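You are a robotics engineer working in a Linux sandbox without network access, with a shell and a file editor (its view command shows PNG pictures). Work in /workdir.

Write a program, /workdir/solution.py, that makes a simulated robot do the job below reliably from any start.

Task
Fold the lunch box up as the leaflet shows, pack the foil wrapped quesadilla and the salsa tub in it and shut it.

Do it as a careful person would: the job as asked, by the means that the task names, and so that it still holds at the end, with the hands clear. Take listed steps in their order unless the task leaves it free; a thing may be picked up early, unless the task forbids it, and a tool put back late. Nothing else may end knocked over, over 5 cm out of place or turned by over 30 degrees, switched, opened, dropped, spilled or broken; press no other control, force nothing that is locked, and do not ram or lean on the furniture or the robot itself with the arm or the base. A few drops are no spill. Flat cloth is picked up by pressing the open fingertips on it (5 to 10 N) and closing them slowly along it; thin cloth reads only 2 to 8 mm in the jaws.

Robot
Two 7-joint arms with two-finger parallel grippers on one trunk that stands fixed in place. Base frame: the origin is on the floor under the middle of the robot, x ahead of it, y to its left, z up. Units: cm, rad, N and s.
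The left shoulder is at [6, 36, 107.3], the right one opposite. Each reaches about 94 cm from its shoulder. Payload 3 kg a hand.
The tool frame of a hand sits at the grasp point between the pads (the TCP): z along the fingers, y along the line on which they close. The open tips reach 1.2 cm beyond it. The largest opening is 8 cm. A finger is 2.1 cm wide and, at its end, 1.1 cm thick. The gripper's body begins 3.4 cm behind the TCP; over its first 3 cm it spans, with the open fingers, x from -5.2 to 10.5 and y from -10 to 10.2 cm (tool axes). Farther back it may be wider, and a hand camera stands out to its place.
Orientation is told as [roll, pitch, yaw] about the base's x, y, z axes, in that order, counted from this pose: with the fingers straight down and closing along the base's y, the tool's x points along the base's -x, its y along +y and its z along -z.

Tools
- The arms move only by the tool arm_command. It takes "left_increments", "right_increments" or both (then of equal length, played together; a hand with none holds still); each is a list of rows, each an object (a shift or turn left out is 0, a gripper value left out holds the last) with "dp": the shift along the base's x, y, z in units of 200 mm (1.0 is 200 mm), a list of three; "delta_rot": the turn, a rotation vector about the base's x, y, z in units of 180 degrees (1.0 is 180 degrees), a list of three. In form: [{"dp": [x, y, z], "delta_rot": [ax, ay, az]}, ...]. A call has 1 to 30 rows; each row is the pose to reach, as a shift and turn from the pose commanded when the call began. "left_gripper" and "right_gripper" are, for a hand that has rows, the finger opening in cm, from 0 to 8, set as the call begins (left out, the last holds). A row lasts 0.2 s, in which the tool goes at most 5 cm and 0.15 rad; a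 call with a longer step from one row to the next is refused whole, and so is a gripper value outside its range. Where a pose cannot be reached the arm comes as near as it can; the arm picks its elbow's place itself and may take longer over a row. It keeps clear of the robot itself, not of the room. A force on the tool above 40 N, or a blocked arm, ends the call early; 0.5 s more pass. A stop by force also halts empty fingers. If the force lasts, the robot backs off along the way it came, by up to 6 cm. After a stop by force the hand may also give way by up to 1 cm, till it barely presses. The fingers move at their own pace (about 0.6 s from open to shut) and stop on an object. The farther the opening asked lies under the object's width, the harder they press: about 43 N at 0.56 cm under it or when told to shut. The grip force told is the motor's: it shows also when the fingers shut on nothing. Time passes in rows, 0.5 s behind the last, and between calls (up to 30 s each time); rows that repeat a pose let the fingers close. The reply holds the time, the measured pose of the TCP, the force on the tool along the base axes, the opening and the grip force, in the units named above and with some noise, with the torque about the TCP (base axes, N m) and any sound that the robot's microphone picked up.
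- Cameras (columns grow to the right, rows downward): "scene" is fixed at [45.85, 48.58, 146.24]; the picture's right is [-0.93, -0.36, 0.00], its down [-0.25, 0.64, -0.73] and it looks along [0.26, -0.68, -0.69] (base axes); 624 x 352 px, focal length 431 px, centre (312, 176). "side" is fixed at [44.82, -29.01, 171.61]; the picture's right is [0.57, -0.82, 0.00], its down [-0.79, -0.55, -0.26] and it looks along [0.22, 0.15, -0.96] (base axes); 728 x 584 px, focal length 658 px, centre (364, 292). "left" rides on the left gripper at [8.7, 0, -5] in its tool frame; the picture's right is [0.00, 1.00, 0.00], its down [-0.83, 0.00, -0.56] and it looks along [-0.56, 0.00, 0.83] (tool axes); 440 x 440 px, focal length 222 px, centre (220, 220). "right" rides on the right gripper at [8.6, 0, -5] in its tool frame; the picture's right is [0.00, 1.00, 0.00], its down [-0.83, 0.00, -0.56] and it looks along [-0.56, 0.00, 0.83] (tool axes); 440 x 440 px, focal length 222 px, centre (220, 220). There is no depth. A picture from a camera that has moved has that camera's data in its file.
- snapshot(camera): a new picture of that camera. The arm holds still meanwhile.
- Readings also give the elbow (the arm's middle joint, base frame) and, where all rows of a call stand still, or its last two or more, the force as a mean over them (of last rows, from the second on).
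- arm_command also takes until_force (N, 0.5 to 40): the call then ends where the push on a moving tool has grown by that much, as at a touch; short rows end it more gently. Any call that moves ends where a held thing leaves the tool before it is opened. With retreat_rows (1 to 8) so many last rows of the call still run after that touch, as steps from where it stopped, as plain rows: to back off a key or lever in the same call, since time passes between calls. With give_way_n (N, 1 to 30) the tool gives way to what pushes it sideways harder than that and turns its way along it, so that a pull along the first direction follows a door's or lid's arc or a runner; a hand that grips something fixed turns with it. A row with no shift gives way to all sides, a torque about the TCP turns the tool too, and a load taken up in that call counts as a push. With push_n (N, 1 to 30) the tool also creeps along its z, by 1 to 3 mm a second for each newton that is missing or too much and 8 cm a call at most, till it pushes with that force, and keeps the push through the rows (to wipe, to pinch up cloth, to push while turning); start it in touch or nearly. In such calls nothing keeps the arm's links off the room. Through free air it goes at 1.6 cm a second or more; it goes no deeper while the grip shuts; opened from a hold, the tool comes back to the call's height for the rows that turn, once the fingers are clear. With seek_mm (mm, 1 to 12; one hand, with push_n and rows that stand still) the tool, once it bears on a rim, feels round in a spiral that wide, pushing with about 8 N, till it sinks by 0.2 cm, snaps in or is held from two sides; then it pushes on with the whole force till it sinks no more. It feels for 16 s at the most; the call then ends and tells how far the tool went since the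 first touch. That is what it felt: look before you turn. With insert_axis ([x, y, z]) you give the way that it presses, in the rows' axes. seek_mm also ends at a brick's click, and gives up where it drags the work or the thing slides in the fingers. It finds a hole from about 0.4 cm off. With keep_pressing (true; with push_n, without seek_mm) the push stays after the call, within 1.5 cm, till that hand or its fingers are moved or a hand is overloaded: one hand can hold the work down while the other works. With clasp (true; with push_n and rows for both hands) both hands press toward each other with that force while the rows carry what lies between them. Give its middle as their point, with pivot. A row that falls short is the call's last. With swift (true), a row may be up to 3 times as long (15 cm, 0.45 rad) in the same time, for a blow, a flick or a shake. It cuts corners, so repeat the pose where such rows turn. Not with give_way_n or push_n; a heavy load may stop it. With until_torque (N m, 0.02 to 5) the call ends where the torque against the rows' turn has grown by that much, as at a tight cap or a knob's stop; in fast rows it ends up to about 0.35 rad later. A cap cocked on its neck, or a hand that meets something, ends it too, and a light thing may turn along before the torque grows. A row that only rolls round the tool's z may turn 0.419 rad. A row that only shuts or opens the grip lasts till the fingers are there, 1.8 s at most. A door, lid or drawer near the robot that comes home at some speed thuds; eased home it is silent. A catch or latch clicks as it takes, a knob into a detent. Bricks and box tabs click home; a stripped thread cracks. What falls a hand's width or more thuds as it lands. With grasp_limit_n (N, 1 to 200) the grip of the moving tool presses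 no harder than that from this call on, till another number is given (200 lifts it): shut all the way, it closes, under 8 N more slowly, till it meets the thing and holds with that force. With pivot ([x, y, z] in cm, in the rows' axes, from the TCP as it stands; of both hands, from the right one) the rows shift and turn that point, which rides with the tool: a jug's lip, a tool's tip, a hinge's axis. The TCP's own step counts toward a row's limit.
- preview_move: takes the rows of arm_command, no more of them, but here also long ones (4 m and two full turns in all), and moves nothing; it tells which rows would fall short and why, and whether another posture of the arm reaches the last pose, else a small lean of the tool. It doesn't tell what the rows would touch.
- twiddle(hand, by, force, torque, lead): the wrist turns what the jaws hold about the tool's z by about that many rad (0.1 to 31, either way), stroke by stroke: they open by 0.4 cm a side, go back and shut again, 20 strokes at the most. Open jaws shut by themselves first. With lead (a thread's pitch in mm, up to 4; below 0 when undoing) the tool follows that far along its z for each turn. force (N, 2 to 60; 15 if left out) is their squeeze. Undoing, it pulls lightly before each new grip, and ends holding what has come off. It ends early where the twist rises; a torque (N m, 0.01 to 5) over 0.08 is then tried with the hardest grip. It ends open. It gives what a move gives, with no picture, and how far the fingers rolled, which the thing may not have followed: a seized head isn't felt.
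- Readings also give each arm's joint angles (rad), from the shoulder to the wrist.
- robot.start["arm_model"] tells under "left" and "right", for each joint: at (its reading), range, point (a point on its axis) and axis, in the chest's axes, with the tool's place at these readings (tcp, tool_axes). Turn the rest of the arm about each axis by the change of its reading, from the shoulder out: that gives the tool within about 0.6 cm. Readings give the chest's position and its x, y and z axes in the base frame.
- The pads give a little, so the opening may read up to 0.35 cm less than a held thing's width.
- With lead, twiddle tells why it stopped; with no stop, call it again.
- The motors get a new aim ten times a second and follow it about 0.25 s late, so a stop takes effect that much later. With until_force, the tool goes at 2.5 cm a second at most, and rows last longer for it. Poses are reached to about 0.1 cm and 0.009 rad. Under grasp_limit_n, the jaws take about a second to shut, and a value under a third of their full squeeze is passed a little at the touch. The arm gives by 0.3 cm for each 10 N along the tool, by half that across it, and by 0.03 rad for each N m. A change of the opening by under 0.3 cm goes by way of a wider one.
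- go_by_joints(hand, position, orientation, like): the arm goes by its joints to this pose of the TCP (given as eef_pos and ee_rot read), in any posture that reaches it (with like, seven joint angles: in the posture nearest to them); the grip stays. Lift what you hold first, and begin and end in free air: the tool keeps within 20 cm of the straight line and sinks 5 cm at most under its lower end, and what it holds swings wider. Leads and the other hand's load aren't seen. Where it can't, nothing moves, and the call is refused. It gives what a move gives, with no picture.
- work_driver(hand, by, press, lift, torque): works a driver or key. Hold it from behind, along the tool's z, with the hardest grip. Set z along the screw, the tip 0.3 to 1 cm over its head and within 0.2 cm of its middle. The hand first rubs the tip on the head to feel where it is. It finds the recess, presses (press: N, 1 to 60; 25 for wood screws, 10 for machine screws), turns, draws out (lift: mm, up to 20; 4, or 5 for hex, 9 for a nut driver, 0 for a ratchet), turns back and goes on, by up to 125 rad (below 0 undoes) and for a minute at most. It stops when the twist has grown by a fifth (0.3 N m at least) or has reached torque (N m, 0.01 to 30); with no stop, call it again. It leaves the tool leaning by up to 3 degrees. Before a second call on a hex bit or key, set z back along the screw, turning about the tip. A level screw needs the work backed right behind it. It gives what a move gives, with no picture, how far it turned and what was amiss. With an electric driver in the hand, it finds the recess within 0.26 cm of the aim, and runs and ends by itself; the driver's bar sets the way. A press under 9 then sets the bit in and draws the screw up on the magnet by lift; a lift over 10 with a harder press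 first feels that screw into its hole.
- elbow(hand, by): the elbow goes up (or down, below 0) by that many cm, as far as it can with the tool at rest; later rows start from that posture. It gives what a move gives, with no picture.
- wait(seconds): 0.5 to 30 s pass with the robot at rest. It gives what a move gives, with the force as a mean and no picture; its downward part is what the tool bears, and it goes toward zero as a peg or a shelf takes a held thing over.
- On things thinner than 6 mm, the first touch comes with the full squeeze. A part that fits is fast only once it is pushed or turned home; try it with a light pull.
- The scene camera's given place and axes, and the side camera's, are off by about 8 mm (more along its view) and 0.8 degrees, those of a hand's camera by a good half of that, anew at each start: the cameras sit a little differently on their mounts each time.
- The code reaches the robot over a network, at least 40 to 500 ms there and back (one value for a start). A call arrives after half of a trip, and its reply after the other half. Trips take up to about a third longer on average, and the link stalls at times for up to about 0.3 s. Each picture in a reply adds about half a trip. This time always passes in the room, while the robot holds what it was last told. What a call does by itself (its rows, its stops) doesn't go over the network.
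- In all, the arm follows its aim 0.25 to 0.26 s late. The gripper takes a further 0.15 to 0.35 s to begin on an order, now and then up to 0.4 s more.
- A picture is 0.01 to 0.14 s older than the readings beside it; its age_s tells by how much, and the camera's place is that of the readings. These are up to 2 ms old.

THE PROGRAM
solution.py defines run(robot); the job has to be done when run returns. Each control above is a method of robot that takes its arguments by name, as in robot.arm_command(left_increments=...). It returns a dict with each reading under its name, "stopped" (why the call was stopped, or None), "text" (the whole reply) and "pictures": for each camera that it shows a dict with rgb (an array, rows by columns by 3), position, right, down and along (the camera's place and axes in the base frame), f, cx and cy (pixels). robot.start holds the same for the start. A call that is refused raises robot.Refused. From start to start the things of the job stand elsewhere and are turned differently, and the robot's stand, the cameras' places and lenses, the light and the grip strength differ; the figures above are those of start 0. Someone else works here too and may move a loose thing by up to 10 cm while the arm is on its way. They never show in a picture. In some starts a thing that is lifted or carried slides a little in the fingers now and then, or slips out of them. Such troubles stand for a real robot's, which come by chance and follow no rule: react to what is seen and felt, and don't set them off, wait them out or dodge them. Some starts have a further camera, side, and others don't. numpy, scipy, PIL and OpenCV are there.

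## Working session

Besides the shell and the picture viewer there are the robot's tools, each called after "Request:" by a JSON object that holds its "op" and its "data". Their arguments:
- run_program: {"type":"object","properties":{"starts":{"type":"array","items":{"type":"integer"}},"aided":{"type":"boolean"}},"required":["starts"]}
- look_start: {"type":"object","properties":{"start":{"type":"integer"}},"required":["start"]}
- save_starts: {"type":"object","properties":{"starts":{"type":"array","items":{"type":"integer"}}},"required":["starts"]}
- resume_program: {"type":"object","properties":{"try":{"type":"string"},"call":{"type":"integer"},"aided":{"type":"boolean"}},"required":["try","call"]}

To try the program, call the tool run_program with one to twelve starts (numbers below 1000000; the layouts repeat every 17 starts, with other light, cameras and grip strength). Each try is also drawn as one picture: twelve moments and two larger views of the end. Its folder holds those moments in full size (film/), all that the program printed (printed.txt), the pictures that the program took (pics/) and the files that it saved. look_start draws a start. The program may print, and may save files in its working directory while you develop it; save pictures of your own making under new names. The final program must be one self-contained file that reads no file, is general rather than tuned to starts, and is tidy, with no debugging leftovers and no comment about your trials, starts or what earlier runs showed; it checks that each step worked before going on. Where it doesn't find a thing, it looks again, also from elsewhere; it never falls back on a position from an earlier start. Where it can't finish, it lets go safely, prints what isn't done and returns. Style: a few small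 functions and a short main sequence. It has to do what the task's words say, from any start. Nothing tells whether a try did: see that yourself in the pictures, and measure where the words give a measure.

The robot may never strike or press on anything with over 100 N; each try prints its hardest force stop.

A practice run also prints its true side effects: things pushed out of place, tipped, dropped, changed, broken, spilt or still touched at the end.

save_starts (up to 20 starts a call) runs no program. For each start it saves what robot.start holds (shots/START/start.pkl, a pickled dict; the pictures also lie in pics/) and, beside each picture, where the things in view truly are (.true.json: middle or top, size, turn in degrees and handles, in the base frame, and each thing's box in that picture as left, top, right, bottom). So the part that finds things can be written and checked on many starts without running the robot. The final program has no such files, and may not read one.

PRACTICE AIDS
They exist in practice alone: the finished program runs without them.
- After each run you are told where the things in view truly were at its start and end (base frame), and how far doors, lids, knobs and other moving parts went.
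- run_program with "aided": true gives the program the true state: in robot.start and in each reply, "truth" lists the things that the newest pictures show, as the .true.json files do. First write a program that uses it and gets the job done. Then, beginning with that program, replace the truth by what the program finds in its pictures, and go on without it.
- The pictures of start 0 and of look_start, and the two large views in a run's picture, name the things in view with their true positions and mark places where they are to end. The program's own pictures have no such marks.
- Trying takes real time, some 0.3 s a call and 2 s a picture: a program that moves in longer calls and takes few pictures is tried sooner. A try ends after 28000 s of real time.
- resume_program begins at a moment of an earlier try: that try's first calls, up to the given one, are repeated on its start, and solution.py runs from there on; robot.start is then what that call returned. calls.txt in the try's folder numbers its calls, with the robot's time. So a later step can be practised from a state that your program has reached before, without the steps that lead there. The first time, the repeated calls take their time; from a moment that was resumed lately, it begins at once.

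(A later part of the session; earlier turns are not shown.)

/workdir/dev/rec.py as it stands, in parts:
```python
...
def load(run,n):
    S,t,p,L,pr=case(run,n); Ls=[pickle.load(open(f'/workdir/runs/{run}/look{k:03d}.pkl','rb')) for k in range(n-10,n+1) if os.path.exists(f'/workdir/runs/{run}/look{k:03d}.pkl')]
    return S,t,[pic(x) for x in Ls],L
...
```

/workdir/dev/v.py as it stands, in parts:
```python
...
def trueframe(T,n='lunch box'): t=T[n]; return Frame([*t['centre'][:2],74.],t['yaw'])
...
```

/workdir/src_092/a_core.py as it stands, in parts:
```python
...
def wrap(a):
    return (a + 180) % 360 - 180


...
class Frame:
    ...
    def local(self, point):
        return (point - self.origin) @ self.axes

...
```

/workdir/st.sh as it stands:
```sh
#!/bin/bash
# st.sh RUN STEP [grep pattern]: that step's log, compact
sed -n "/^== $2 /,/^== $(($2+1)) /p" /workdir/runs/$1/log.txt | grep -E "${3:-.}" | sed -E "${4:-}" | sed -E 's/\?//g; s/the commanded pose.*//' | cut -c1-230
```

```bash
cd /workdir; cat > /tmp/a.py <<'E'
exec(open('/workdir/dev/v.py').read())
import os
for run in ['092_start6','092_start9','092_start5','092_start1','092_start4','092_start7','092_start15','092_start16']:
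    print('##',run)
    last=None
    for f in sorted(glob.glob(f'/workdir/runs/{run}/look*.pkl')):
        n=int(f[-7:-4])
        if n<330: continue
        L=pickle.load(open(f,'rb')); T=L['truth']
        if not L['where'].startswith(('pack','fold_wings','tuck','shut','pick')): continue
        B=trueframe(T); o=''
        for k in ('foil wrapped quesadilla','salsa tub'):
            t=T[k]; c=np.array(t['centre']); l=B.local(c)
            o+=f" {k[:4]}{'' if k in L['fresh'] else '?'} {l} yaw {wrap(t.get('yaw',0)-B.yaw):.0f} tilt {t.get('tilt')}"
        print(n,L['where'],o, 'LID',T['lunch box lid']['now'])
        if L['where'].startswith('shut'): break
print(T['foil wrapped quesadilla'],T['salsa tub'])
E
python3 /tmp/a.py
```

```text
## 092_start6
360 pick:13  foil [35.7  3.1  0.8] yaw -90 tilt 0 sals [35.5 -9.3  1. ] yaw 83 tilt 0 LID 0.1
368 pack:5  foil [20.   0.1  4. ] yaw -90 tilt 0 sals [35.5 -9.3  1. ] yaw 83 tilt 0 LID 0.1
381 pick:13  foil [2.1 0.3 1.1] yaw -88 tilt 0 sals [35.5 -9.3  1. ] yaw 83 tilt 0 LID 0.1
389 pack:5  foil [2.1 0.3 1.1] yaw -88 tilt 0 sals [20.  -0.   3.9] yaw 84 tilt 1 LID 0.1
398 fold_wings:2  foil [2.1 0.3 1.1] yaw -88 tilt 0 sals [-2.5 -0.2  1.3] yaw 84 tilt 0 LID 0.1
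422 tuck_lid:6  foil [ 2.07 -0.45  1.2 ] yaw -89 tilt 0 sals [-2.56 -0.72  1.3 ] yaw 83 tilt 0 LID 3.0
441 shut_lid:5  foil [ 2.28 -0.48  1.1 ] yaw -89 tilt 0 sals [-2.53 -0.81  1.3 ] yaw 83 tilt 0 LID 84.8
## 092_start9
357 pick:13  foil [35.1  1.2  0.8] yaw -84 tilt 0 sals [35.3 12.9  1. ] yaw -96 tilt 0 LID 0.1
365 pack:5  foil [19.9 -0.5  4.2] yaw -91 tilt 0 sals [35.3 12.9  1. ] yaw -96 tilt 0 LID 0.1
378 pick:13  foil [1.8 0.1 1.1] yaw -89 tilt 0 sals [35.3 12.9  1. ] yaw -96 tilt 0 LID 0.1
386 pack:5  foil [1.8 0.1 1.1] yaw -89 tilt 0 sals [19.7 -0.5  3.9] yaw -95 tilt 0 LID 0.1
395 fold_wings:2  foil [1.8 0.1 1.1] yaw -89 tilt 0 sals [-2.6 -0.4  1.3] yaw -95 tilt 2 LID 0.1
419 tuck_lid:6  foil [ 1.77 -0.52  1.1 ] yaw -90 tilt 0 sals [-2.68 -1.02  1.3 ] yaw -95 tilt 2 LID 3.0
439 shut_lid:5  foil [ 1.99 -0.53  1.1 ] yaw -89 tilt 0 sals [-2.62 -1.15  1.3 ] yaw -94 tilt 0 LID 87.4
## 092_start5
351 pick:13  foil [38.   -0.46  0.8 ] yaw 88 tilt 0 sals [38.33 18.53  1.  ] yaw -68 tilt 0 LID 0.4
359 pack:5  foil [19.89 -0.55  4.  ] yaw 88 tilt 0 sals [38.33 18.53  1.  ] yaw -68 tilt 0 LID 0.4
372 pick:13  foil [2.01 0.66 1.1 ] yaw 90 tilt 0 sals [38.33 18.53  1.  ] yaw -68 tilt 0 LID 0.4
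379 pack:5  foil [2.01 0.66 1.1 ] yaw 90 tilt 0 sals [20.   -0.25  4.  ] yaw -66 tilt 1 LID 0.4
388 fold_wings:2  foil [2.01 0.66 1.1 ] yaw 90 tilt 0 sals [-2.6  -0.25  1.3 ] yaw -66 tilt 0 LID 0.4
412 tuck_lid:6  foil [2.01 0.06 1.2 ] yaw 91 tilt 0 sals [-2.66 -0.82  1.3 ] yaw -65 tilt 0 LID 4.0
432 shut_lid:5  foil [ 2.2  -0.02  1.1 ] yaw 91 tilt 0 sals [-2.65 -0.96  1.3 ] yaw -65 tilt 0 LID 91.5
## 092_start1
352 pick:13  foil [35.7 12.5  0.8] yaw -90 tilt 0 sals [35.6  0.2  1. ] yaw -150 tilt 0 LID -0.0
390 pick:13  foil [27.3  5.9  0.8] yaw -91 tilt 0 sals [35.6  0.2  1. ] yaw -150 tilt 0 LID -0.0
398 pack:5  foil [19.8 -0.2  3.9] yaw -90 tilt 0 sals [35.6  0.2  1. ] yaw -150 tilt 0 LID -0.0
411 pick:13  foil [2.1 0.5 1.1] yaw -90 tilt 0 sals [35.6  0.2  1. ] yaw -150 tilt 0 LID -0.0
419 pack:5  foil [2.1 0.5 1.1] yaw -90 tilt 0 sals [19.8 -0.5  3.8] yaw -149 tilt 0 LID -0.0
428 fold_wings:2  foil [2.1 0.5 1.1] yaw -90 tilt 0 sals [-2.6 -0.3  1.3] yaw -149 tilt 0 LID -0.0
452 tuck_lid:6  foil [ 2.09 -0.21  1.2 ] yaw -90 tilt 0 sals [-2.66 -1.16  1.3 ] yaw -149 tilt 0 LID 2.7
472 shut_lid:5  foil [ 2.3  -0.24  1.1 ] yaw -89 tilt 0 sals [-2.62 -1.15  1.3 ] yaw -148 tilt 0 LID 91.7
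## 092_start4
406 pick:13  foil [35.7  3.   0.8] yaw 90 tilt 0 sals [35.6 14.6  1. ] yaw -6 tilt 0 LID 0.4
414 pack:5  foil [20.  -0.4  4.1] yaw 89 tilt 0 sals [35.6 14.6  1. ] yaw -6 tilt 0 LID 0.4
427 pick:13  foil [2.  0.7 1.1] yaw 91 tilt 0 sals [35.6 14.6  1. ] yaw -6 tilt 0 LID 0.4
435 pack:5  foil [2.  0.7 1.1] yaw 91 tilt 0 sals [20.1 -0.2  4. ] yaw -4 tilt 0 LID 0.4
444 fold_wings:2  foil [2.  0.7 1.1] yaw 91 tilt 0 sals [-2.6 -0.5  1.3] yaw -4 tilt 0 LID 0.4
468 tuck_lid:6  foil [1.91 0.07 1.2 ] yaw 91 tilt 0 sals [-2.68 -1.12  1.3 ] yaw -4 tilt 0 LID 3.3
488 shut_lid:5  foil [2.11 0.13 1.1 ] yaw 92 tilt 0 sals [-2.54 -1.21  1.3 ] yaw -3 tilt 0 LID 92.2
## 092_start7
342 pick:13  foil [2.  0.5 1.1] yaw -89 tilt 0 sals [ 46.5 -11.8   1. ] yaw -72 tilt 0 LID 0.1
349 pack:5  foil [2.  0.5 1.1] yaw -89 tilt 0 sals [19.8 -0.4  3.9] yaw 3 tilt 0 LID 0.1
358 fold_wings:2  foil [2.  0.4 1.1] yaw -89 tilt 0 sals [-2.7 -0.4  1.3] yaw 3 tilt 0 LID 0.1
382 tuck_lid:6  foil [ 1.99 -0.24  1.1 ] yaw -90 tilt 0 sals [-2.77 -0.91  1.3 ] yaw 2 tilt 0 LID 3.0
401 shut_lid:5  foil [ 2.19 -0.28  1.1 ] yaw -90 tilt 0 sals [-2.64 -1.01  1.3 ] yaw 3 tilt 0 LID 92.9
## 092_start15
355 pick:13  foil [38.  -0.   0.8] yaw -90 tilt 0 sals [37.6  9.3  1. ] yaw 108 tilt 0 LID 0.2
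363 pack:5  foil [19.9 -0.3  4.1] yaw -90 tilt 0 sals [37.6  9.3  1. ] yaw 108 tilt 0 LID 0.2
376 pick:13  foil [2.2 0.5 1.1] yaw -88 tilt 0 sals [37.6  9.3  1. ] yaw 108 tilt 0 LID 0.2
385 pick:13  foil [2.2 0.5 1.1] yaw -88 tilt 0 sals [28.6  9.9  1. ] yaw 111 tilt 0 LID 0.2
389 pick:13  foil [2.2 0.5 1.1] yaw -88 tilt 0 sals [28.6  9.9  1. ] yaw 111 tilt 0 LID 0.2
397 pack:5  foil [2.2 0.5 1.1] yaw -88 tilt 0 sals [20.1 -0.   3.9] yaw 113 tilt 0 LID 0.2
406 fold_wings:2  foil [2.2 0.5 1.1] yaw -88 tilt 0 sals [-2.3 -0.4  1.3] yaw 115 tilt 0 LID 0.2
430 tuck_lid:6  foil [ 2.19 -0.25  1.2 ] yaw -89 tilt 0 sals [-2.37 -0.94  1.3 ] yaw 114 tilt 0 LID 3.7
449 shut_lid:5  foil [ 2.19 -0.28  1.1 ] yaw -88 tilt 0 sals [-2.54 -1.11  1.3 ] yaw 115 tilt 0 LID 91.9
## 092_start16
425 pick:13  foil [38.  -2.3  0.8] yaw 90 tilt 0 sals [45.4  3.   1. ] yaw 57 tilt 0 LID 0.3
433 pack:5  foil [20.1 -0.3  4.1] yaw 89 tilt 0 sals [45.4  3.   1. ] yaw 57 tilt 0 LID 0.3
446 pick:13  foil [2.1 0.7 1.1] yaw 91 tilt 0 sals [45.4  3.   1. ] yaw 57 tilt 0 LID 0.3
454 pack:5  foil [2.1 0.7 1.1] yaw 91 tilt 0 sals [20.2 -0.4  3.8] yaw 125 tilt 1 LID 0.3
463 fold_wings:2  foil [2.1 0.7 1.1] yaw 91 tilt 0 sals [-2.3 -0.4  1.3] yaw 126 tilt 0 LID 0.3
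487 tuck_lid:6  foil [2.01 0.1  1.2 ] yaw 91 tilt 0 sals [-2.36 -1.08  1.3 ] yaw 125 tilt 0 LID 3.1
507 shut_lid:5  foil [2.1  0.03 1.1 ] yaw 90 tilt 0 sals [-2.34 -1.22  1.3 ] yaw 124 tilt 0 LID 92.5
{'name': 'foil wrapped quesadilla', 'centre': [49.1, -7.5, 75.1], 'size': [8.8, 4.7, 1.7], 'yaw': 2.0, 'tilt': 0, 'foot_top_z': [74.3, 76.0]} {'name': 'salsa tub', 'centre': [47.7, -3.1, 75.3], 'size': [4.2, 4.2, 2.0], 'yaw': 36.0, 'tilt': 0, 'foot_top_z': [74.3, 76.3]}
```

```bash
cd /workdir; cat > /tmp/a.py <<'E'
exec(open('/workdir/dev/v.py').read())
import os
for run in ['092_start6','092_start9','092_start5','092_start16']:
    print('##',run)
    last=None
    for f in sorted(glob.glob(f'/workdir/runs/{run}/look*.pkl')):
        n=int(f[-7:-4])
        if n<330: continue
        L=pickle.load(open(f,'rb')); T=L['truth']
        if not L['where'].startswith(('fold_wings','tuck','shut')): continue
        print(n,L['where'],*[(k[:5],T[k]['centre'],T[k]['yaw'],T[k]['tilt'],k in L['fresh']) for k in ('lunch box','foil wrapped quesadilla','salsa tub')])
        if L['where'].startswith('shut'): break
print(T['lunch box'],T['lunch box lid'])
E
python3 /tmp/a.py; ./st.sh 092_start6 14 . 's/ (LBE|LFE|LIW|LOW|LWT|RBE|RFE|RIW|ROW|RWT)=[0-9?]*//g'
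```

```text
## 092_start6
398 fold_wings:2 ('lunch', [47.8, -5.1, 74.1], -90.0, 0, True) ('foil ', [48.1, -7.2, 75.1], -178.0, 0, True) ('salsa', [47.6, -2.6, 75.3], -6.0, 0, True)
422 tuck_lid:6 ('lunch', [48.5, -5.5, 74.2], -86.0, 0, True) ('foil ', [48.2, -7.6, 75.2], -175.0, 0, True) ('salsa', [47.6, -3.0, 75.3], -3.0, 0, True)
441 shut_lid:5 ('lunch', [48.8, -5.4, 74.1], -88.0, 0, True) ('foil ', [48.4, -7.7, 75.1], -177.0, 0, True) ('salsa', [47.9, -2.9, 75.3], -5.0, 0, True)
## 092_start9
395 fold_wings:2 ('lunch', [48.0, -5.1, 74.1], -90.0, 0, True) ('foil ', [48.1, -6.9, 75.1], -179.0, 0, True) ('salsa', [47.6, -2.5, 75.3], 175.0, 2, True)
419 tuck_lid:6 ('lunch', [48.3, -5.5, 74.1], -86.0, 0, True) ('foil ', [47.9, -7.3, 75.1], -176.0, 0, True) ('salsa', [47.1, -2.9, 75.3], 179.0, 2, True)
439 shut_lid:5 ('lunch', [48.5, -5.5, 74.1], -89.0, 0, True) ('foil ', [48.0, -7.5, 75.1], -178.0, 0, True) ('salsa', [47.3, -2.9, 75.3], 177.0, 0, True)
## 092_start5
388 fold_wings:2 ('lunch', [48.1, -5.0, 74.1], -89.0, 0, True) ('foil ', [48.8, -7.0, 75.1], 1.0, 0, True) ('salsa', [47.8, -2.4, 75.3], -155.0, 0, True)
412 tuck_lid:6 ('lunch', [48.6, -5.3, 74.2], -86.0, 0, True) ('foil ', [48.8, -7.3, 75.2], 5.0, 0, True) ('salsa', [47.6, -2.7, 75.3], -151.0, 0, True)
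432 shut_lid:5 ('lunch', [49.1, -5.2, 74.1], -87.0, 0, True) ('foil ', [49.2, -7.4, 75.1], 4.0, 0, True) ('salsa', [48.0, -2.6, 75.3], -152.0, 0, True)
## 092_start16
463 fold_wings:2 ('lunch', [48.1, -5.0, 74.1], -90.0, 0, True) ('foil ', [48.8, -7.1, 75.1], 1.0, 0, True) ('salsa', [47.7, -2.7, 75.3], 36.0, 0, True)
487 tuck_lid:6 ('lunch', [48.6, -5.4, 74.2], -87.0, 0, True) ('foil ', [48.8, -7.4, 75.2], 4.0, 0, True) ('salsa', [47.4, -3.1, 75.3], 38.0, 0, True)
507 shut_lid:5 ('lunch', [49.0, -5.4, 74.1], -88.0, 0, True) ('foil ', [49.1, -7.5, 75.1], 2.0, 0, True) ('salsa', [47.7, -3.1, 75.3], 36.0, 0, True)
{'name': 'lunch box', 'centre': [49.0, -5.4, 74.1], 'size': [16.6, 10.5, 0.3], 'yaw': -88.0, 'tilt': 0, 'foot_top_z': [74.0, 74.3]} {'name': 'lunch box lid', 'centre': [49.4, -5.4, 79.2], 'moves': 'turns', 'axis': [0.03, -1.0, 0.0], 'pivot': [54.5, -5.2, 79.2], 'now': 92.5, 'shut_open': [90.0, 0.0]}
== 14 fold_wings t 653.3
[397] fold_wings:2 l[15.0 2.1 24.2] F[0.4 -0.1 0.9] g2.48 | BW=86 FW=86 @47.8,-5.1,-90
[398] fold_wings:2 | BW=86 FW=86 @47.8,-5.1,-90
   FIT fold_wings:2 lunch box q=0.89 err [ 0.02  0.12 -0.01] 0.7 prior [0.08 0.14] lid 1/0
[399] fold_wings:4 l[14.9 2.3 25.0] F[0.4 0.2 0.0] g2.48 | BW=86 FW=86 @47.8,-5.1,-90
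[400] fold_wings:4 l[14.8 2.2 25.0] F[0.1 -0.4 0.1] g3.98 | BW=86 FW=86 @47.8,-5.1,-90
[401] fold_wings:4 l[3.8 6.4 24.9] F[-0.5 0.2 0.7] g3.98 | BW=86 FW=86 @47.8,-5.1,-90
[402] fold_wings:4 l[3.7 6.5 22.0] F[-0.6 0.2 0.0] g3.98 r[22.5 -2.6 10.5] F[-0.6 0.2 0.8] g4.72 | BW=86 FW=86 @47.8,-5.1,-90
[403] fold_wings:5 l[3.8 6.2 18.0] F[-0.4 0.3 -0.7] g3.98 | BW=86 FW=86 @47.8,-5.1,-90
[404] fold_wings:6 l[3.7 6.2 18.0] F[-0.4 0.5 0.9] g0.22 | BW=86 FW=86 TF=3 @47.9,-5.1,-89
[405] fold_wing:5 r[22.2 -3.0 18.1] F[-1.2 0.2 -0.7] g4.72 | BW=86 FW=86 TF=3 @48.0,-5.1,-89
[406] fold_wing:5 r[22.2 -3.0 18.1] F[0.5 0.3 -0.1] g4.03 | BW=86 FW=86 TF=2 @48.0,-5.1,-89
[407] fold_wing:5 r[16.3 10.7 18.1] F[-1.0 0.1 -0.4] g4.03 | BW=86 FW=86 LID=2 TF=2 @48.1,-5.1,-89
[408] fold_wing:5 r[16.5 10.8 12.1] F[-0.8 0.6 -0.2] g4.03 | BW=86 FW=86 LID=2 TF=2 @48.1,-5.1,-89
[409] fold_wing:6 l[3.8 6.4 18.0] F[3.1 -0.2 1.3] g0.22 r[6.9 6.1 12.1] F[1.7 0.3 0.9] g4.03 | BW=86 FW=86 RLW=132 TF=4 @47.6,-5.0,-90
[410] fold_wing:7 l[3.8 5.8 18.0] F[-0.5 1.9 -0.1] g0.22 r[5.8 5.3 12.1] F[0.9 -2.0 0.6] g1.72 | BW=86 FW=86 LID=3 RLW=157 @48.3,-5.2,-89
[411] fold_wings:8 l[3.8 5.7 18.0] F[0.9 0.5 -0.2] g4.01 r[5.8 5.6 12.1] F[0.1 0.6 0.5] g0.57 | BW=86 FW=86 LID=3 RLW=172 @48.2,-5.0,-91
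[412] fold_wings:8 l[4.9 5.8 22.7] F[0.5 -0.3 0.1] g4.01 | BW=86 FW=86 LID=3 RLW=172 @48.2,-5.0,-91
[413] fold_wings:9 l[22.9 4.7 23.0] F[-1.0 0.3 -0.4] g4.01 | BW=86 FW=86 LID=3 RLW=172 @48.3,-4.9,-92
[414] fold_wing:5 l[16.6 9.7 18.0] F[0.4 -0.5 -0.5] g4.01 | BW=86 FW=86 LID=3 RLW=172 @48.4,-4.9,-92
[415] fold_wing:5 l[16.7 9.5 12.1] F[0.2 0.6 1.0] g4.01 | BW=86 FW=86 LID=3 RLW=172 @48.4,-4.9,-92
[416] fold_wing:6 l[7.1 5.4 12.1] F[2.5 -1.0 0.8] g4.01 r[5.9 5.6 12.1] F[2.5 -0.8 0.5] g0.60 | BW=86 FW=86 LLW=127 LID=3 RLW=172 @48.2,-5.2,-90
[417] fold_wing:7 l[5.8 5.1 12.1] F[1.1 0.5 0.4] g1.77 r[5.9 5.6 12.1] F[1.0 -0.9 0.9] g0.54 | BW=86 FW=86 LLW=155 LID=3 RLW=172 @48.4,-4.8,-92
[418] leave_wing:1 l[5.9 5.6 12.1] F[-0.1 0.6 0.3] g0.57 r[5.8 5.1 12.1] F[0.1 0.1 0.3] g5.03 | BW=86 FW=86 LLW=172 LID=3 RLW=133 @48.4,-5.4,-87
[419] leave_wing:2 r[13.7 4.6 13.2] F[0.4 0.2 0.3] g5.03 | BW=86 FW=86 LLW=172 LID=3 RLW=103 @48.5,-5.4,-87
== 15 shut_lid t 699.3
```

```bash
cd /workdir; ./st.sh 092_start11 9 . 's/ (RBE|RFE|RIW|ROW|RWT)=[0-9?]*//g' | sed -n '24,52p'; echo; ./st.sh 092_start8 10 . 's/ (RBE|RFE|RIW|ROW|RWT)=[0-9?]*//g' | head -24
```

```text
[288] start_back_ear:6 l[10.7 -0.1 10.1] F[-0.4 -0.2 0.3] g6.99 | BW=87 FW=87 LBE=49 LFE=79 @54.0,-17.1,-90 tilt1
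[289] fold_ear:5 l[10.6 -0.1 10.2] F[0.3 -0.7 -0.1] g0.02 | BW=87 FW=87 LBE=49 LFE=79 @54.0,-17.0,-90 tilt1
[290] fold_ear:5 l[15.7 4.8 10.0] F[0.0 -1.0 0.5] g0.02 r[4.7 -5.5 4.4] F[0.9 0.2 0.8] g0.29 | BW=87 FW=87 LBE=49 LFE=79 @54.0,-17.1,-90 tilt1
[291] fold_ear:6 l[12.6 4.8 4.0] F[0.0 -0.9 0.3] g0.02 | BW=87 FW=87 LBE=49 LFE=79 @54.0,-17.1,-90 tilt1
[292] fold_ear:7 l[5.8 2.8 4.2] F[-0.4 1.2 0.0] g0.02 | BW=87 FW=87 LBE=160 LFE=79 @54.0,-17.1,-90 tilt1
[293] fold_ear:9 l[12.6 2.2 9.0] F[-0.9 0.3 -0.2] g0.02 | BW=87 FW=87 LBE=84 LFE=79 @54.0,-17.1,-90 tilt1
[294] fold_ear:5 l[12.5 2.2 10.0] F[-0.1 -0.1 0.3] g0.02 | BW=87 FW=87 LBE=84 LFE=79 @54.0,-17.1,-90 tilt1
[295] fold_ear:5 l[14.3 -3.4 10.1] F[-0.2 0.3 0.3] g0.02 | BW=87 FW=87 LBE=84 LFE=79 @54.0,-17.0,-90 tilt1
[296] fold_ear:6 l[11.5 -3.7 4.0] F[-0.8 -0.4 -0.3] g0.02 | BW=87 FW=87 LBE=84 LFE=79 @54.0,-17.1,-90 tilt1
[297] fold_ear:7 l[5.7 -2.5 4.1] F[0.5 0.2 1.5] g0.02 | BW=87 FW=87 LBE=84 LFE=168 @53.9,-17.0,-89
[298] fold_ear:9 l[11.8 -2.7 9.0] F[0.6 0.2 0.0] g0.02 r[4.8 -5.5 4.4] F[-0.3 -0.8 0.8] g0.29 | BW=87 FW=87 LBE=84 LFE=90 @54.0,-17.0,-90 tilt1
[299] swing_front:4 | BW=87 FW=87 LBE=84 LFE=90 @54.0,-17.0,-90 tilt1
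[300] crease_flap:14 r[5.3 -5.6 8.5] F[0.5 -1.1 -0.1] g0.00 | BW=87 FW=84 LBE=84 LFE=90 @54.1,-16.5,-90
[301] crease_flap:15 l[11.3 -2.9 10.7] F[-0.2 -1.0 0.4] g0.02 | BW=87 FW=84 LBE=84 LFE=90 @54.1,-16.5,-90
   STOP stopped in row 1 (right hand): the held thing left the tool; 
[302] crease_flap:15 l[11.3 -2.9 11.6] F[0.2 -1.0 0.8] g0.02 | BW=87 FW=84 LBE=84 LFE=90 @54.1,-16.5,-90
[303] crease_flap:15 l[22.7 -3.1 11.7] F[0.2 -0.8 -0.4] g0.02 | BW=87 FW=84 LBE=84 LFE=90 @54.1,-16.5,-90
[304] crease_flap:15 l[22.6 -3.2 8.7] F[-0.4 0.3 -0.2] g0.02 | BW=87 FW=84 LBE=84 LFE=90 @54.1,-16.5,-90
[305] crease_flap:16 l[18.7 -3.1 3.9] F[0.9 -0.3 0.1] g0.02 | BW=87 FW=84 LBE=84 LFE=90 @54.1,-16.5,-90
[306] crease_flap:18 l[16.5 -2.8 4.6] F[-0.2 -0.1 0.0] g0.02 r[5.4 -4.6 6.4] F[-1.9 0.7 3.0] g1.39 | BW=87 FW=85 LBE=84 LFE=90 @53.6,-16.5,-91
   STOP stopped in row 8 (right hand): the force on the tool passed its limit at 48 N (the readings are from after the stop); the commande | 
   FAILED check:2 stopped in row 8 (right hand): the force on the tool passed its limit at 48 N (the readings are from after the stop); 
[307] clear_hands:7 l[16.6 -3.5 4.6] F[0.1 -0.2 -0.8] g2.98 r[5.4 -5.3 6.4] F[-0.3 -1.4 0.9] g0.02 | BW=87 FW=85 LBE=84 LFE=90 @54.3,-16.6,-91
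[308] clear_hands:8 l[16.6 -3.5 5.6] F[-0.1 0.6 -0.3] g2.98 | BW=87 FW=85 LBE=84 LFE=90 @54.3,-16.6,-91
[309] clear_hands:9 l[19.2 -3.6 11.0] F[-1.1 0.2 -0.4] g2.98 | BW=87 FW=85 LBE=84 LFE=90 @54.3,-16.6,-91
[310] clear_hands:10 l[19.6 -3.5 24.0] F[-0.3 0.6 0.3] g2.98 r[5.4 -5.2 6.4] F[-0.7 -0.7 1.3] g0.02 | BW=87 FW=85 LBE=84 LFE=90 @54.3,-16.6,-91
[311] clear_hands:7 r[5.4 -3.8 6.5] F[-0.1 1.3 1.8] g2.97 | BW=84 FW=84 LBE=84 LFE=90 LID=-2 RLW=-4 @52.9,-16.6,-91
[312] clear_hands:8 r[5.4 -3.4 7.3] F[-0.5 0.6 0.7] g3.02 | BW=84 FW=84 LBE=84 LFE=90 LID=-2 @52.5,-16.6,-91 tilt5
[313] clear_hands:9 r[5.4 -3.0 12.2] F[-0.7 -0.0 0.1] g3.00 | BW=84 FW=84 LBE=84 LFE=90 @51.9,-20.0,-91 tilt8

== 10 lock_left_side t 534.6
[304] hold_box:15 l[14.9 2.0 24.2] F[0.6 -0.5 0.4] g0.02 r[4.7 -5.4 4.3] F[0.2 -0.4 4.8] g0.27 | BW=85 FW=87 LBE=83 LFE=89 LOW=39 @54.0,-16.9,-90
[305] hold_box:15 r[4.7 -5.4 4.3] F[0.2 -0.4 4.8] g0.27 | BW=85 FW=87 LBE=83 LFE=89 LOW=39 @54.0,-16.9,-90
   FIT hold_box:15 lunch box q=0.93 err [ 0.06  0.22 -0.01] 0.7 prior [0.07 0.2 ] back 87/85
[306] roll_in:11 l[14.9 2.0 24.2] F[0.5 0.3 0.2] g4.99 r[4.7 -5.4 4.2] F[-0.4 -1.2 3.6] g0.27 | BW=85 FW=87 LBE=83 LFE=89 LOW=39 @54.0,-16.9,-90
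[307] roll_in:11 l[22.5 -0.7 10.3] F[0.5 -0.4 0.1] g4.99 r[4.7 -5.4 4.2] F[-0.5 0.1 4.6] g0.27 | BW=85 FW=88 LBE=83 LFE=89 LOW=39 @54.0,-16.9,-90
[308] roll_in:11 l[22.6 -0.8 4.5] F[-0.2 0.3 0.9] g4.99 r[4.7 -5.4 4.3] F[-0.3 -1.3 4.5] g0.27 | BW=85 FW=88 LBE=83 LFE=89 LOW=39 @54.0,-16.9,-90
[309] roll_in:12 l[12.5 -0.7 9.1] F[1.4 1.3 0.6] g4.98 r[4.7 -5.4 4.2] F[-0.1 -0.8 3.8] g0.27 | BW=85 FW=88 LBE=89 LFE=89 LIW=4 LOW=85 LWT=4 @54.0,-16.9,-90
[310] roll_in:13 l[8.0 -0.6 4.3] F[-1.6 -1.3 3.6] g5.04 r[4.7 -5.4 4.2] F[0.2 -1.3 4.7] g0.27 | BW=85 FW=87 LBE=90 LFE=90 LIW=38 LOW=90 LWT=95 @54.0,-16.9,-90
[311] roll_in:14 l[8.0 -0.6 3.1] F[-1.1 0.9 2.1] g4.99 r[4.7 -5.4 4.2] F[-2.4 -1.0 3.0] g0.27 | BW=85 FW=87 LBE=90 LFE=90 LIW=52 LOW=90 LWT=96 @54.0,-16.9,-90
[312] roll_in:16 l[7.9 -0.6 3.1] F[-2.4 -1.2 0.1] g3.24 r[4.7 -5.5 4.2] F[-1.7 -0.8 4.0] g0.27 | BW=85 FW=88 LBE=89 LFE=89 LIW=62 LOW=89 LWT=95 @54.0,-16.8,-90
[313] roll_in:16 l[7.7 -0.7 3.2] F[-2.8 -1.3 2.2] g1.69 r[4.7 -5.4 4.2] F[-3.6 -0.6 3.3] g0.27 | BW=85 FW=88 LBE=89 LFE=89 LIW=82 LOW=89 LWT=84 @54.0,-16.7,-90
[314] release:2 l[7.7 -0.5 3.2] F[0.7 -1.0 2.4] g1.68 r[4.7 -5.5 4.2] F[0.3 -0.2 0.1] g2.49 | BW=85 FW=88 LBE=89 LFE=89 LIW=83 LOW=89 LWT=83 @54.0,-16.6,-89
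[315] release:2 l[7.7 -0.6 3.1] F[1.8 0.3 1.8] g1.68 r[8.7 -5.9 10.1] F[-0.7 0.2 -0.3] g2.49 | BW=85 FW=88 LBE=89 LFE=89 LIW=84 LOW=89 LWT=82 @54.1,-16.6,-89
[316] click_home:2 l[7.6 -0.6 3.1] F[1.7 -3.5 14.1] g1.67 | BW=85 FW=88 LBE=90 LFE=90 LIW=89 LOW=90 LWT=78 @54.1,-16.6,-89
[317] click_home:2 l[7.6 -0.6 3.1] F[7.9 -6.2 29.0] g1.68 r[8.6 -6.0 10.1] F[0.0 0.0 1.7] g2.49 | BW=85 FW=88 LBE=90 LFE=90 LIW=89 LOW=90 LWT=78 @54.1,-16.7,-89
[318] click_home:3 l[8.1 -0.6 3.0] F[-0.4 0.4 0.7] g0.88 r[8.3 -6.0 10.1] F[0.3 -0.1 -0.1] g2.49 | BW=85 FW=86 LBE=89 LFE=90 LIW=103 LOW=90 LWT=77 @54.2,-17.1,-89
   STOP stopped in row 1 (left hand): the force on the tool passed its limit at 40 N (the readings are from after the stop); the commanded | 
   FAILED check:2 stopped in row 1 (left hand): the force on the tool passed its limit at 40 N (the readings are from after the stop); 
[319] clear_hands:7 l[8.0 -0.6 3.0] F[0.4 0.7 0.0] g3.92 | BW=85 FW=86 LBE=89 LFE=89 LIW=102 LOW=90 LWT=77 @54.2,-17.0,-89
[320] clear_hands:8 l[8.1 -0.6 4.0] F[0.6 0.2 -0.2] g3.92 | BW=85 FW=86 LBE=89 LFE=89 LIW=102 LOW=90 LWT=77 @54.2,-17.0,-89
[321] clear_hands:9 l[8.2 -0.7 9.9] F[0.8 -0.8 1.1] g3.92 | BW=85 FW=86 LBE=89 LFE=89 LIW=102 LOW=90 LWT=77 @54.2,-17.0,-89
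[322] clear_hands:10 l[8.1 -0.6 24.0] F[0.2 -0.6 -0.3] g3.92 | BW=85 FW=86 LBE=89 LFE=89 LIW=102 LOW=90 LWT=77 @54.2,-17.0,-89
[323] clear_hands:7 l[8.1 -0.6 23.9] F[-0.2 -0.2 0.8] g3.92 r[8.3 -6.0 10.1] F[0.3 0.1 0.1] g5.46 | BW=85 FW=86 LBE=89 LFE=89 LIW=102 LOW=90 LWT=77 @54.2,-17.0,-89
```

```bash
cd /workdir; ./st.sh 092_start15 10 . 's/ (RBE|RFE|RIW|ROW|RWT)=[0-9?]*//g' | head -26;  ./st.sh 092_start5 10 . 's/ (RBE|RFE|RIW|ROW|RWT)=[0-9?]*//g' | head -26; cat dev/mock.py | head -90
```

```text
== 10 lock_left_side t 520.7
[313] hold_box:15 l[15.0 2.0 24.2] F[-1.2 0.1 0.1] g0.00 | BW=86 FW=88 LBE=84 LFE=88 LOW=38 @54.0,-17.2,-90
[314] hold_box:15 | BW=86 FW=88 LBE=84 LFE=88 LOW=38 @54.0,-17.2,-90
   FIT hold_box:15 lunch box q=0.85 err [-0.02  0.29 -0.01] 1.0 prior [-0.01  0.29] back 88/86
[315] roll_in:11 l[15.0 2.0 24.2] F[-0.5 0.2 0.5] g4.99 | BW=86 FW=88 LBE=84 LFE=88 LOW=38 @54.0,-17.2,-90
[316] roll_in:11 l[22.7 -0.8 10.2] F[-0.3 -0.7 -0.4] g4.99 | BW=86 FW=88 LBE=84 LFE=88 LOW=38 @54.0,-17.2,-90
[317] roll_in:11 l[22.6 -0.8 4.3] F[0.1 1.2 -0.1] g4.99 | BW=86 FW=88 LBE=84 LFE=88 LOW=38 @54.0,-17.2,-90
[318] roll_in:12 l[12.3 -0.6 9.1] F[1.0 0.6 -1.6] g4.98 | BW=86 FW=88 LBE=89 LFE=89 LIW=3 LOW=86 LWT=4 @54.0,-17.2,-90
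[319] roll_in:13 l[8.1 -0.6 4.3] F[-2.8 -0.1 2.6] g5.02 r[4.7 -5.4 4.3] F[-1.0 -1.6 1.9] g0.28 | BW=86 FW=88 LBE=89 LFE=89 LIW=35 LOW=89 LWT=98 @54.0,-17.2,-90
[320] roll_in:14 l[8.0 -0.6 3.2] F[-1.4 -0.1 1.3] g5.02 r[4.7 -5.4 4.3] F[-1.3 -0.8 4.1] g0.28 | BW=86 FW=88 LBE=89 LFE=89 LIW=48 LOW=89 LWT=98 @54.0,-17.2,-90
[321] roll_in:16 l[7.8 -0.6 3.1] F[-3.1 -0.0 0.3] g3.24 r[4.7 -5.4 4.3] F[-2.7 -0.7 3.0] g0.28 | BW=86 FW=88 LBE=89 LFE=89 LIW=59 LOW=89 LWT=97 @54.0,-17.1,-90
[322] roll_in:16 l[7.7 -0.5 3.2] F[-3.7 0.3 0.8] g1.72 r[4.6 -5.5 4.3] F[-4.4 0.7 1.3] g0.28 | BW=86 FW=88 LBE=89 LFE=89 LIW=83 LOW=89 LWT=83 @54.0,-17.0,-89
[323] release:2 l[7.6 -0.6 3.2] F[0.4 -0.7 1.2] g1.71 r[4.9 -5.4 4.3] F[0.5 -0.1 -0.8] g2.47 | BW=86 FW=88 LBE=89 LFE=89 LIW=84 LOW=89 LWT=83 @54.0,-16.8,-90
[324] release:2 r[9.0 -5.6 10.1] F[-0.5 0.4 -0.6] g2.47 | BW=86 FW=88 LBE=89 LFE=89 LIW=85 LOW=89 LWT=82 @54.0,-16.8,-90
[325] click_home:2 l[7.5 -0.7 3.1] F[2.1 -3.8 13.2] g1.68 | BW=86 FW=88 LBE=90 LFE=90 LIW=89 LOW=90 LWT=78 @54.2,-16.9,-90
[326] click_home:2 l[7.5 -0.7 3.0] F[1.9 -2.6 25.2] g1.71 r[8.9 -5.8 10.1] F[-0.8 -0.7 0.2] g2.47 | BW=86 FW=88 LBE=90 LFE=90 LIW=90 LOW=90 LWT=77 @54.2,-16.9,-90
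[327] click_home:3 l[8.1 -0.5 2.5] F[-0.0 0.1 15.2] g0.93 | BW=86 FW=88 LBE=90 LFE=90 LIW=98 LOW=90 LWT=82 @54.2,-17.3,-89 heard: click, click
[328] click_home:4 l[8.0 -0.5 2.0] F[0.7 -1.1 4.2] g0.95 r[8.3 -5.9 10.1] F[0.0 0.1 -0.2] g2.47 | BW=86 FW=88 LBE=89 LFE=89 LIW=86 LOW=90 LWT=94 @54.2,-17.4,-89
   STOP stopped in row 9 (left hand): the held thing left the tool; 
[329] click_home:4 l[8.0 -0.5 1.8] F[5.5 -5.8 26.1] g0.94 r[8.3 -6.0 10.1] F[0.3 -0.0 0.0] g2.47 | BW=86 FW=88 LBE=90 LFE=90 LIW=86 LOW=90 LWT=94 @54.2,-17.4,-89
[330] click_home:5 l[8.1 -0.6 2.0] F[0.6 -1.0 0.4] g3.06 r[8.2 -6.1 10.1] F[-0.2 -0.2 0.5] g2.47 | BW=86 FW=88 LBE=89 LFE=89 LIW=86 LOW=89 LWT=93 @54.3,-17.5,-89
[331] click_home:10 l[7.8 -0.5 1.8] F[6.0 -7.4 29.5] g3.06 r[8.2 -6.1 10.2] F[0.0 0.0 -0.6] g2.47 | BW=86 FW=88 LBE=91 LFE=91 LIW=86 LOW=90 LWT=94 @54.3,-17.5,-89
[332] click_home:11 l[8.1 -0.6 8.3] F[-0.3 0.2 0.1] g3.06 r[8.2 -6.1 10.1] F[-0.1 -0.2 -0.5] g2.47 | BW=86 FW=88 LBE=89 LFE=89 LIW=86 LOW=89 LWT=93 @54.3,-17.5,-89
== 11 place_box t 553.8
== 10 lock_left_side t 494.5
[309] hold_box:15 | BW=85 FW=87 LBE=83 LFE=89 LOW=38 @54.0,-17.1,-90 tilt1
[310] hold_box:15 | BW=85 FW=87 LBE=83 LFE=89 LOW=38 @54.0,-17.1,-90 tilt1
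   FIT hold_box:15 lunch box q=0.88 err [-0.01  0.24  0.  ] 0.9 prior [-0.01  0.22] back 87/85
[311] roll_in:11 l[15.0 2.0 24.2] F[0.6 0.4 -0.1] g4.93 | BW=85 FW=87 LBE=83 LFE=89 LOW=38 @54.0,-17.1,-90 tilt1
[312] roll_in:11 l[22.6 -0.8 10.4] F[-0.3 1.1 -0.6] g4.93 | BW=85 FW=87 LBE=83 LFE=89 LOW=38 @54.0,-17.1,-90 tilt1
[313] roll_in:11 l[22.4 -0.9 4.5] F[0.8 -0.3 -0.1] g4.93 | BW=85 FW=87 LBE=83 LFE=89 LOW=38 @54.0,-17.1,-90 tilt1
[314] roll_in:12 l[12.3 -0.7 9.0] F[0.1 0.7 0.4] g4.96 | BW=85 FW=87 LBE=89 LFE=89 LIW=5 LOW=87 LWT=6 @54.0,-17.1,-90 tilt1
[315] roll_in:13 l[7.9 -0.6 4.3] F[-1.8 -0.5 2.8] g5.00 r[4.8 -5.4 4.3] F[-1.4 -0.2 0.2] g0.25 | BW=85 FW=87 LBE=90 LFE=90 LIW=37 LOW=90 LWT=96 @54.0,-17.0,-90
[316] roll_in:14 l[7.9 -0.6 3.1] F[-1.9 -0.6 1.7] g4.96 | BW=85 FW=87 LBE=90 LFE=90 LIW=51 LOW=90 LWT=96 @54.0,-17.1,-90
[317] roll_in:16 l[7.8 -0.6 3.2] F[-2.3 -1.2 0.5] g3.22 r[4.8 -5.4 4.4] F[-2.5 0.2 0.3] g0.25 | BW=85 FW=87 LBE=89 LFE=89 LIW=61 LOW=89 LWT=96 @54.0,-17.0,-90
[318] roll_in:16 l[7.6 -0.6 3.2] F[-2.6 -1.0 2.0] g1.78 r[4.8 -5.4 4.4] F[-4.0 0.7 0.5] g0.25 | BW=85 FW=87 LBE=89 LFE=89 LIW=80 LOW=89 LWT=85 @54.0,-16.9,-90 tilt1
[319] release:2 l[7.7 -0.7 3.1] F[0.4 0.2 1.4] g1.75 r[5.0 -5.5 4.2] F[-0.5 -0.3 0.9] g2.48 | BW=85 FW=87 LBE=89 LFE=89 LIW=82 LOW=89 LWT=84 @54.1,-16.8,-90
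[320] release:2 r[8.8 -5.7 10.1] F[-0.1 0.7 -0.6] g2.48 | BW=85 FW=87 LBE=89 LFE=89 LIW=83 LOW=89 LWT=83 @54.1,-16.8,-90
[321] click_home:2 l[7.6 -0.7 3.1] F[1.8 -1.8 12.5] g1.73 r[8.7 -5.8 10.2] F[-0.0 -0.4 0.8] g2.48 | BW=85 FW=87 LBE=90 LFE=90 LIW=87 LOW=90 LWT=79 @54.1,-16.9,-90
[322] click_home:2 l[7.6 -0.6 2.8] F[1.4 -3.7 19.8] g1.81 | BW=85 FW=87 LBE=90 LFE=90 LIW=88 LOW=90 LWT=78 @54.1,-16.9,-90
[323] click_home:3 l[8.0 -0.5 2.2] F[-1.0 -0.5 10.1] g0.94 | BW=85 FW=87 LBE=90 LFE=90 LIW=100 LOW=90 LWT=80 @54.2,-17.1,-89 heard: click, click
[324] click_home:4 l[8.0 -0.5 1.8] F[4.6 -3.4 27.6] g0.94 | BW=85 FW=87 LBE=90 LFE=90 LIW=90 LOW=90 LWT=91 @54.2,-17.1,-89
[325] click_home:5 l[8.1 -0.5 2.0] F[0.5 -1.0 1.6] g3.06 | BW=85 FW=87 LBE=89 LFE=89 LIW=89 LOW=89 LWT=90 @54.3,-17.2,-89
[326] click_home:10 l[7.8 -0.5 1.8] F[6.2 -7.6 28.8] g3.06 | BW=85 FW=87 LBE=90 LFE=90 LIW=86 LOW=90 LWT=94 @54.3,-17.2,-89
[327] click_home:11 l[8.0 -0.6 8.4] F[-0.1 0.3 0.6] g3.06 | BW=85 FW=87 LBE=89 LFE=89 LIW=86 LOW=89 LWT=93 @54.3,-17.1,-89
== 11 place_box t 526.1
"""kinematic stand-in for the robot: postures, joint limits, elbow, arm-arm distance"""
import pickle, numpy as np
from scipy.spatial.transform import Rotation as Rot
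DOWN = np.diag([-1., 1., -1.])
def rv(a, t):
    K = np.array([[0, -a[2], a[1]], [a[2], 0, -a[0]], [-a[1], a[0], 0]]); return np.eye(3)+np.sin(t)*K+(1-np.cos(t))*K @ K
class Mock:
    class Refused(Exception): pass
    def __init__(s, st=14):
        S = pickle.load(open(f'/workdir/shots/{st}/start.pkl', 'rb')); s.S = S; s.M = S['arm_model']; s.CH = np.array(S['chest position'])
        s.q = {h: np.array(S[h+'_joint angles']) for h in ('left', 'right')}; s.gap = dict(left=8, right=8)
        s.A = {h: (np.array(m['axis'])/np.linalg.norm(m['axis'], axis=1)[:, None], np.array(m['point'])) for h, m in s.M.items() if h in s.q}
        s.cmd = {h: s.fk(h, s.q[h])[:2] for h in s.q}; s.t = 0; s.truth = []; s.reset(); s.start = {**S, **s.reply()}; s.hook = None
    def reset(s): s.worst = dict(arms=(99,), elbow=99, lim=(9,), err=0, speed=0)
    def fk(s, h, q):
        m = s.M[h]; R = np.eye(3); t = np.zeros(3); a = []; p = []
        for ax, pt, d in zip(*s.A[h], q-m['at']):
            a.append(R @ ax); p.append(R @ pt+t); r = rv(ax, d); t = t+R @ (pt-r @ pt); R = R @ r
        P = R @ m['tcp']+t; a = np.array(a); p = np.array(p)
        return P+s.CH, Rot.from_matrix(R @ np.array(m['tool_axes']).T).as_matrix(), np.c_[np.cross(a, P-p), a*20].T, a, p+s.CH
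    def solve(s, h, q, P, R, like=None, n=5):
        rg = np.array(s.M[h]['range']); q = q.copy()
        for i in range(n):
            p, r, J = s.fk(h, q)[:3]; e = np.r_[P-p, 20*Rot.from_matrix(R @ r.T).as_rotvec()]
            if like is None and np.abs(e).max() < .02: break
            for k in range(2):
                Ji = J.T @ np.linalg.inv(J @ J.T+np.eye(6)*.05); d = Ji @ e
                if like is not None and i < n-10: d += (np.eye(7)-Ji @ J) @ (like-q)*.3
                d *= min(1, .25/max(1e-9, np.abs(d).max())); bad = (q+d < rg[:, 0]) | (q+d > rg[:, 1])
                if not bad.any(): break
                J = J*~bad
            q = np.clip(q+d, rg[:, 0], rg[:, 1])
        return q, np.linalg.norm(e)
    def balls(s, h, q):
        P, R, _, a, p = s.fk(h, q); E, W = p[3], p[4]; f = a[4]*np.sign(a[4] @ (W-E)); a6 = a[5]*(1 if h == 'right' else -1); z = R[:, 2]; out = []
        def cap(n, u, v, r): out.extend((n, c, r) for c in np.linspace(u, v, int(np.linalg.norm(u-v)/2.5)+2))
        cap('elbow', E-6*a[3], E+6*a[3], 6); cap('fore', W-34*f, W-21*f, 6); cap('fork', W-20*f+6*a6, W+8*a6, 4.8); cap('l6', W-2*a6, W+5*a6, 5.2)
        cap('l7', P-25*z, P-13*z, 5); cap('hand', P-7*z-8*R[:, 1], P-7*z+8*R[:, 1], 4); cap('cam', P-7*z+9*R[:, 0], P-8*z, 1.8)
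        return [o[0] for o in out], np.array([o[1] for o in out]), np.array([o[2] for o in out])
    def apart(s, q=None):
        q = q or s.q; (n, c, r), (m, d, t) = [s.balls(h, q[h]) for h in ('left', 'right')]
        D = np.linalg.norm(c[:, None]-d, axis=2)-r[:, None]-t
        H = np.isin(n, ('hand', 'cam'))[:, None] & np.isin(m, ('hand', 'cam')); D = D+H*30
        i, j = np.unravel_index(D.argmin(), D.shape); return round(D[i, j], 1), n[i], m[j]
    def check(s):
        w = s.worst; w['arms'] = min(w['arms'], s.apart()); n, c, r = s.balls('right', s.q['right']); w['elbow'] = min(w['elbow'], round((c[:, 1]-r).min(), 1))
        for h, q in s.q.items():
            rg = np.array(s.M[h]['range']); d = np.minimum(q-rg[:, 0], rg[:, 1]-q); w['lim'] = min(w['lim'], (round(d.min(), 2), h[0], int(d.argmin())+1))
        if s.hook: s.hook(s)
    def reply(s):
        r = dict(stopped=None, text='', time_s=s.t, truth=s.truth, pictures={})
        for h, q in s.q.items():
            p, R = s.cmd[h]
            r.update({h+'_eef_pos': p, h+'_ee_rot': Rot.from_matrix(R @ DOWN).as_euler('xyz'), h+'_contact_force': np.zeros(3), h+'_finger_gap': s.gap[h], h+'_joint angles': q, h+'_grasp_force': 0, h+'_elbow': s.fk(h, q)[4][3], h+'_wrist_torque': np.zeros(3)})
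        return r
    def arm_command(s, **a):
        hs = [h for h in s.q if h+'_increments' in a]; c0 = dict(s.cmd)
        for h in hs: s.gap[h] = a.get(h+'_gripper', s.gap[h])
        for i in range(len(a[hs[0]+'_increments'])):
            for h in hs:
                row = a[h+'_increments'][i]; s.cmd[h] = (c0[h][0]+20*np.array(row.get('dp', [0]*3)), Rot.from_rotvec(np.pi*np.array(row.get('delta_rot', [0]*3))).as_matrix() @ c0[h][1])
                q, e = s.solve(h, s.q[h], *s.cmd[h], n=8); s.worst['speed'] = max(s.worst['speed'], round(np.abs(q-s.q[h]).max(), 2)); s.q[h] = q; s.worst['j6'] = min(s.worst.get('j6', 9), round(abs(q[5]), 2)); s.worst['err'] = max(s.worst['err'], round(e, 1))
            s.t += .2; s.check()
        s.t += .6; return s.reply()
    def go_by_joints(s, hand, position, orientation, like):
        s.cmd[hand] = (np.array(position), Rot.from_euler('xyz', orientation).as_matrix() @ DOWN); q0 = s.q[hand]
        q, e = s.solve(hand, np.array(like), *s.cmd[hand], like=np.array(like), n=80); s.worst['err'] = max(s.worst['err'], round(e, 1)); keep = s.cmd[hand]
        for f in np.linspace(0, 1, 9)[1:]: s.q[hand] = q0+(q-q0)*f; s.cmd[hand] = s.fk(hand, s.q[hand])[:2]; s.check()
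        s.cmd[hand] = keep; s.t += 2; return s.reply()
    def snapshot(s, camera): return dict(text='', stopped=None, truth=s.truth, pictures={camera: s.S['pictures'][camera]})
    def preview_move(s, **a): return s.reply()
    def put(s, c, yaw, **ang):
        s.truth = [dict(name='lunch box', centre=list(c), yaw=yaw, tilt=0)]+[dict(name='lunch box '+k.replace('_', ' '), now=v) for k, v in ang.items()]
def load(*files):
    ns = {}; exec('\n'.join(open('/workdir/dev/'+f).read() for f in files).replace("open('log.txt', 'w')", "open('/tmp/log.txt', 'w')"), ns); return ns
```

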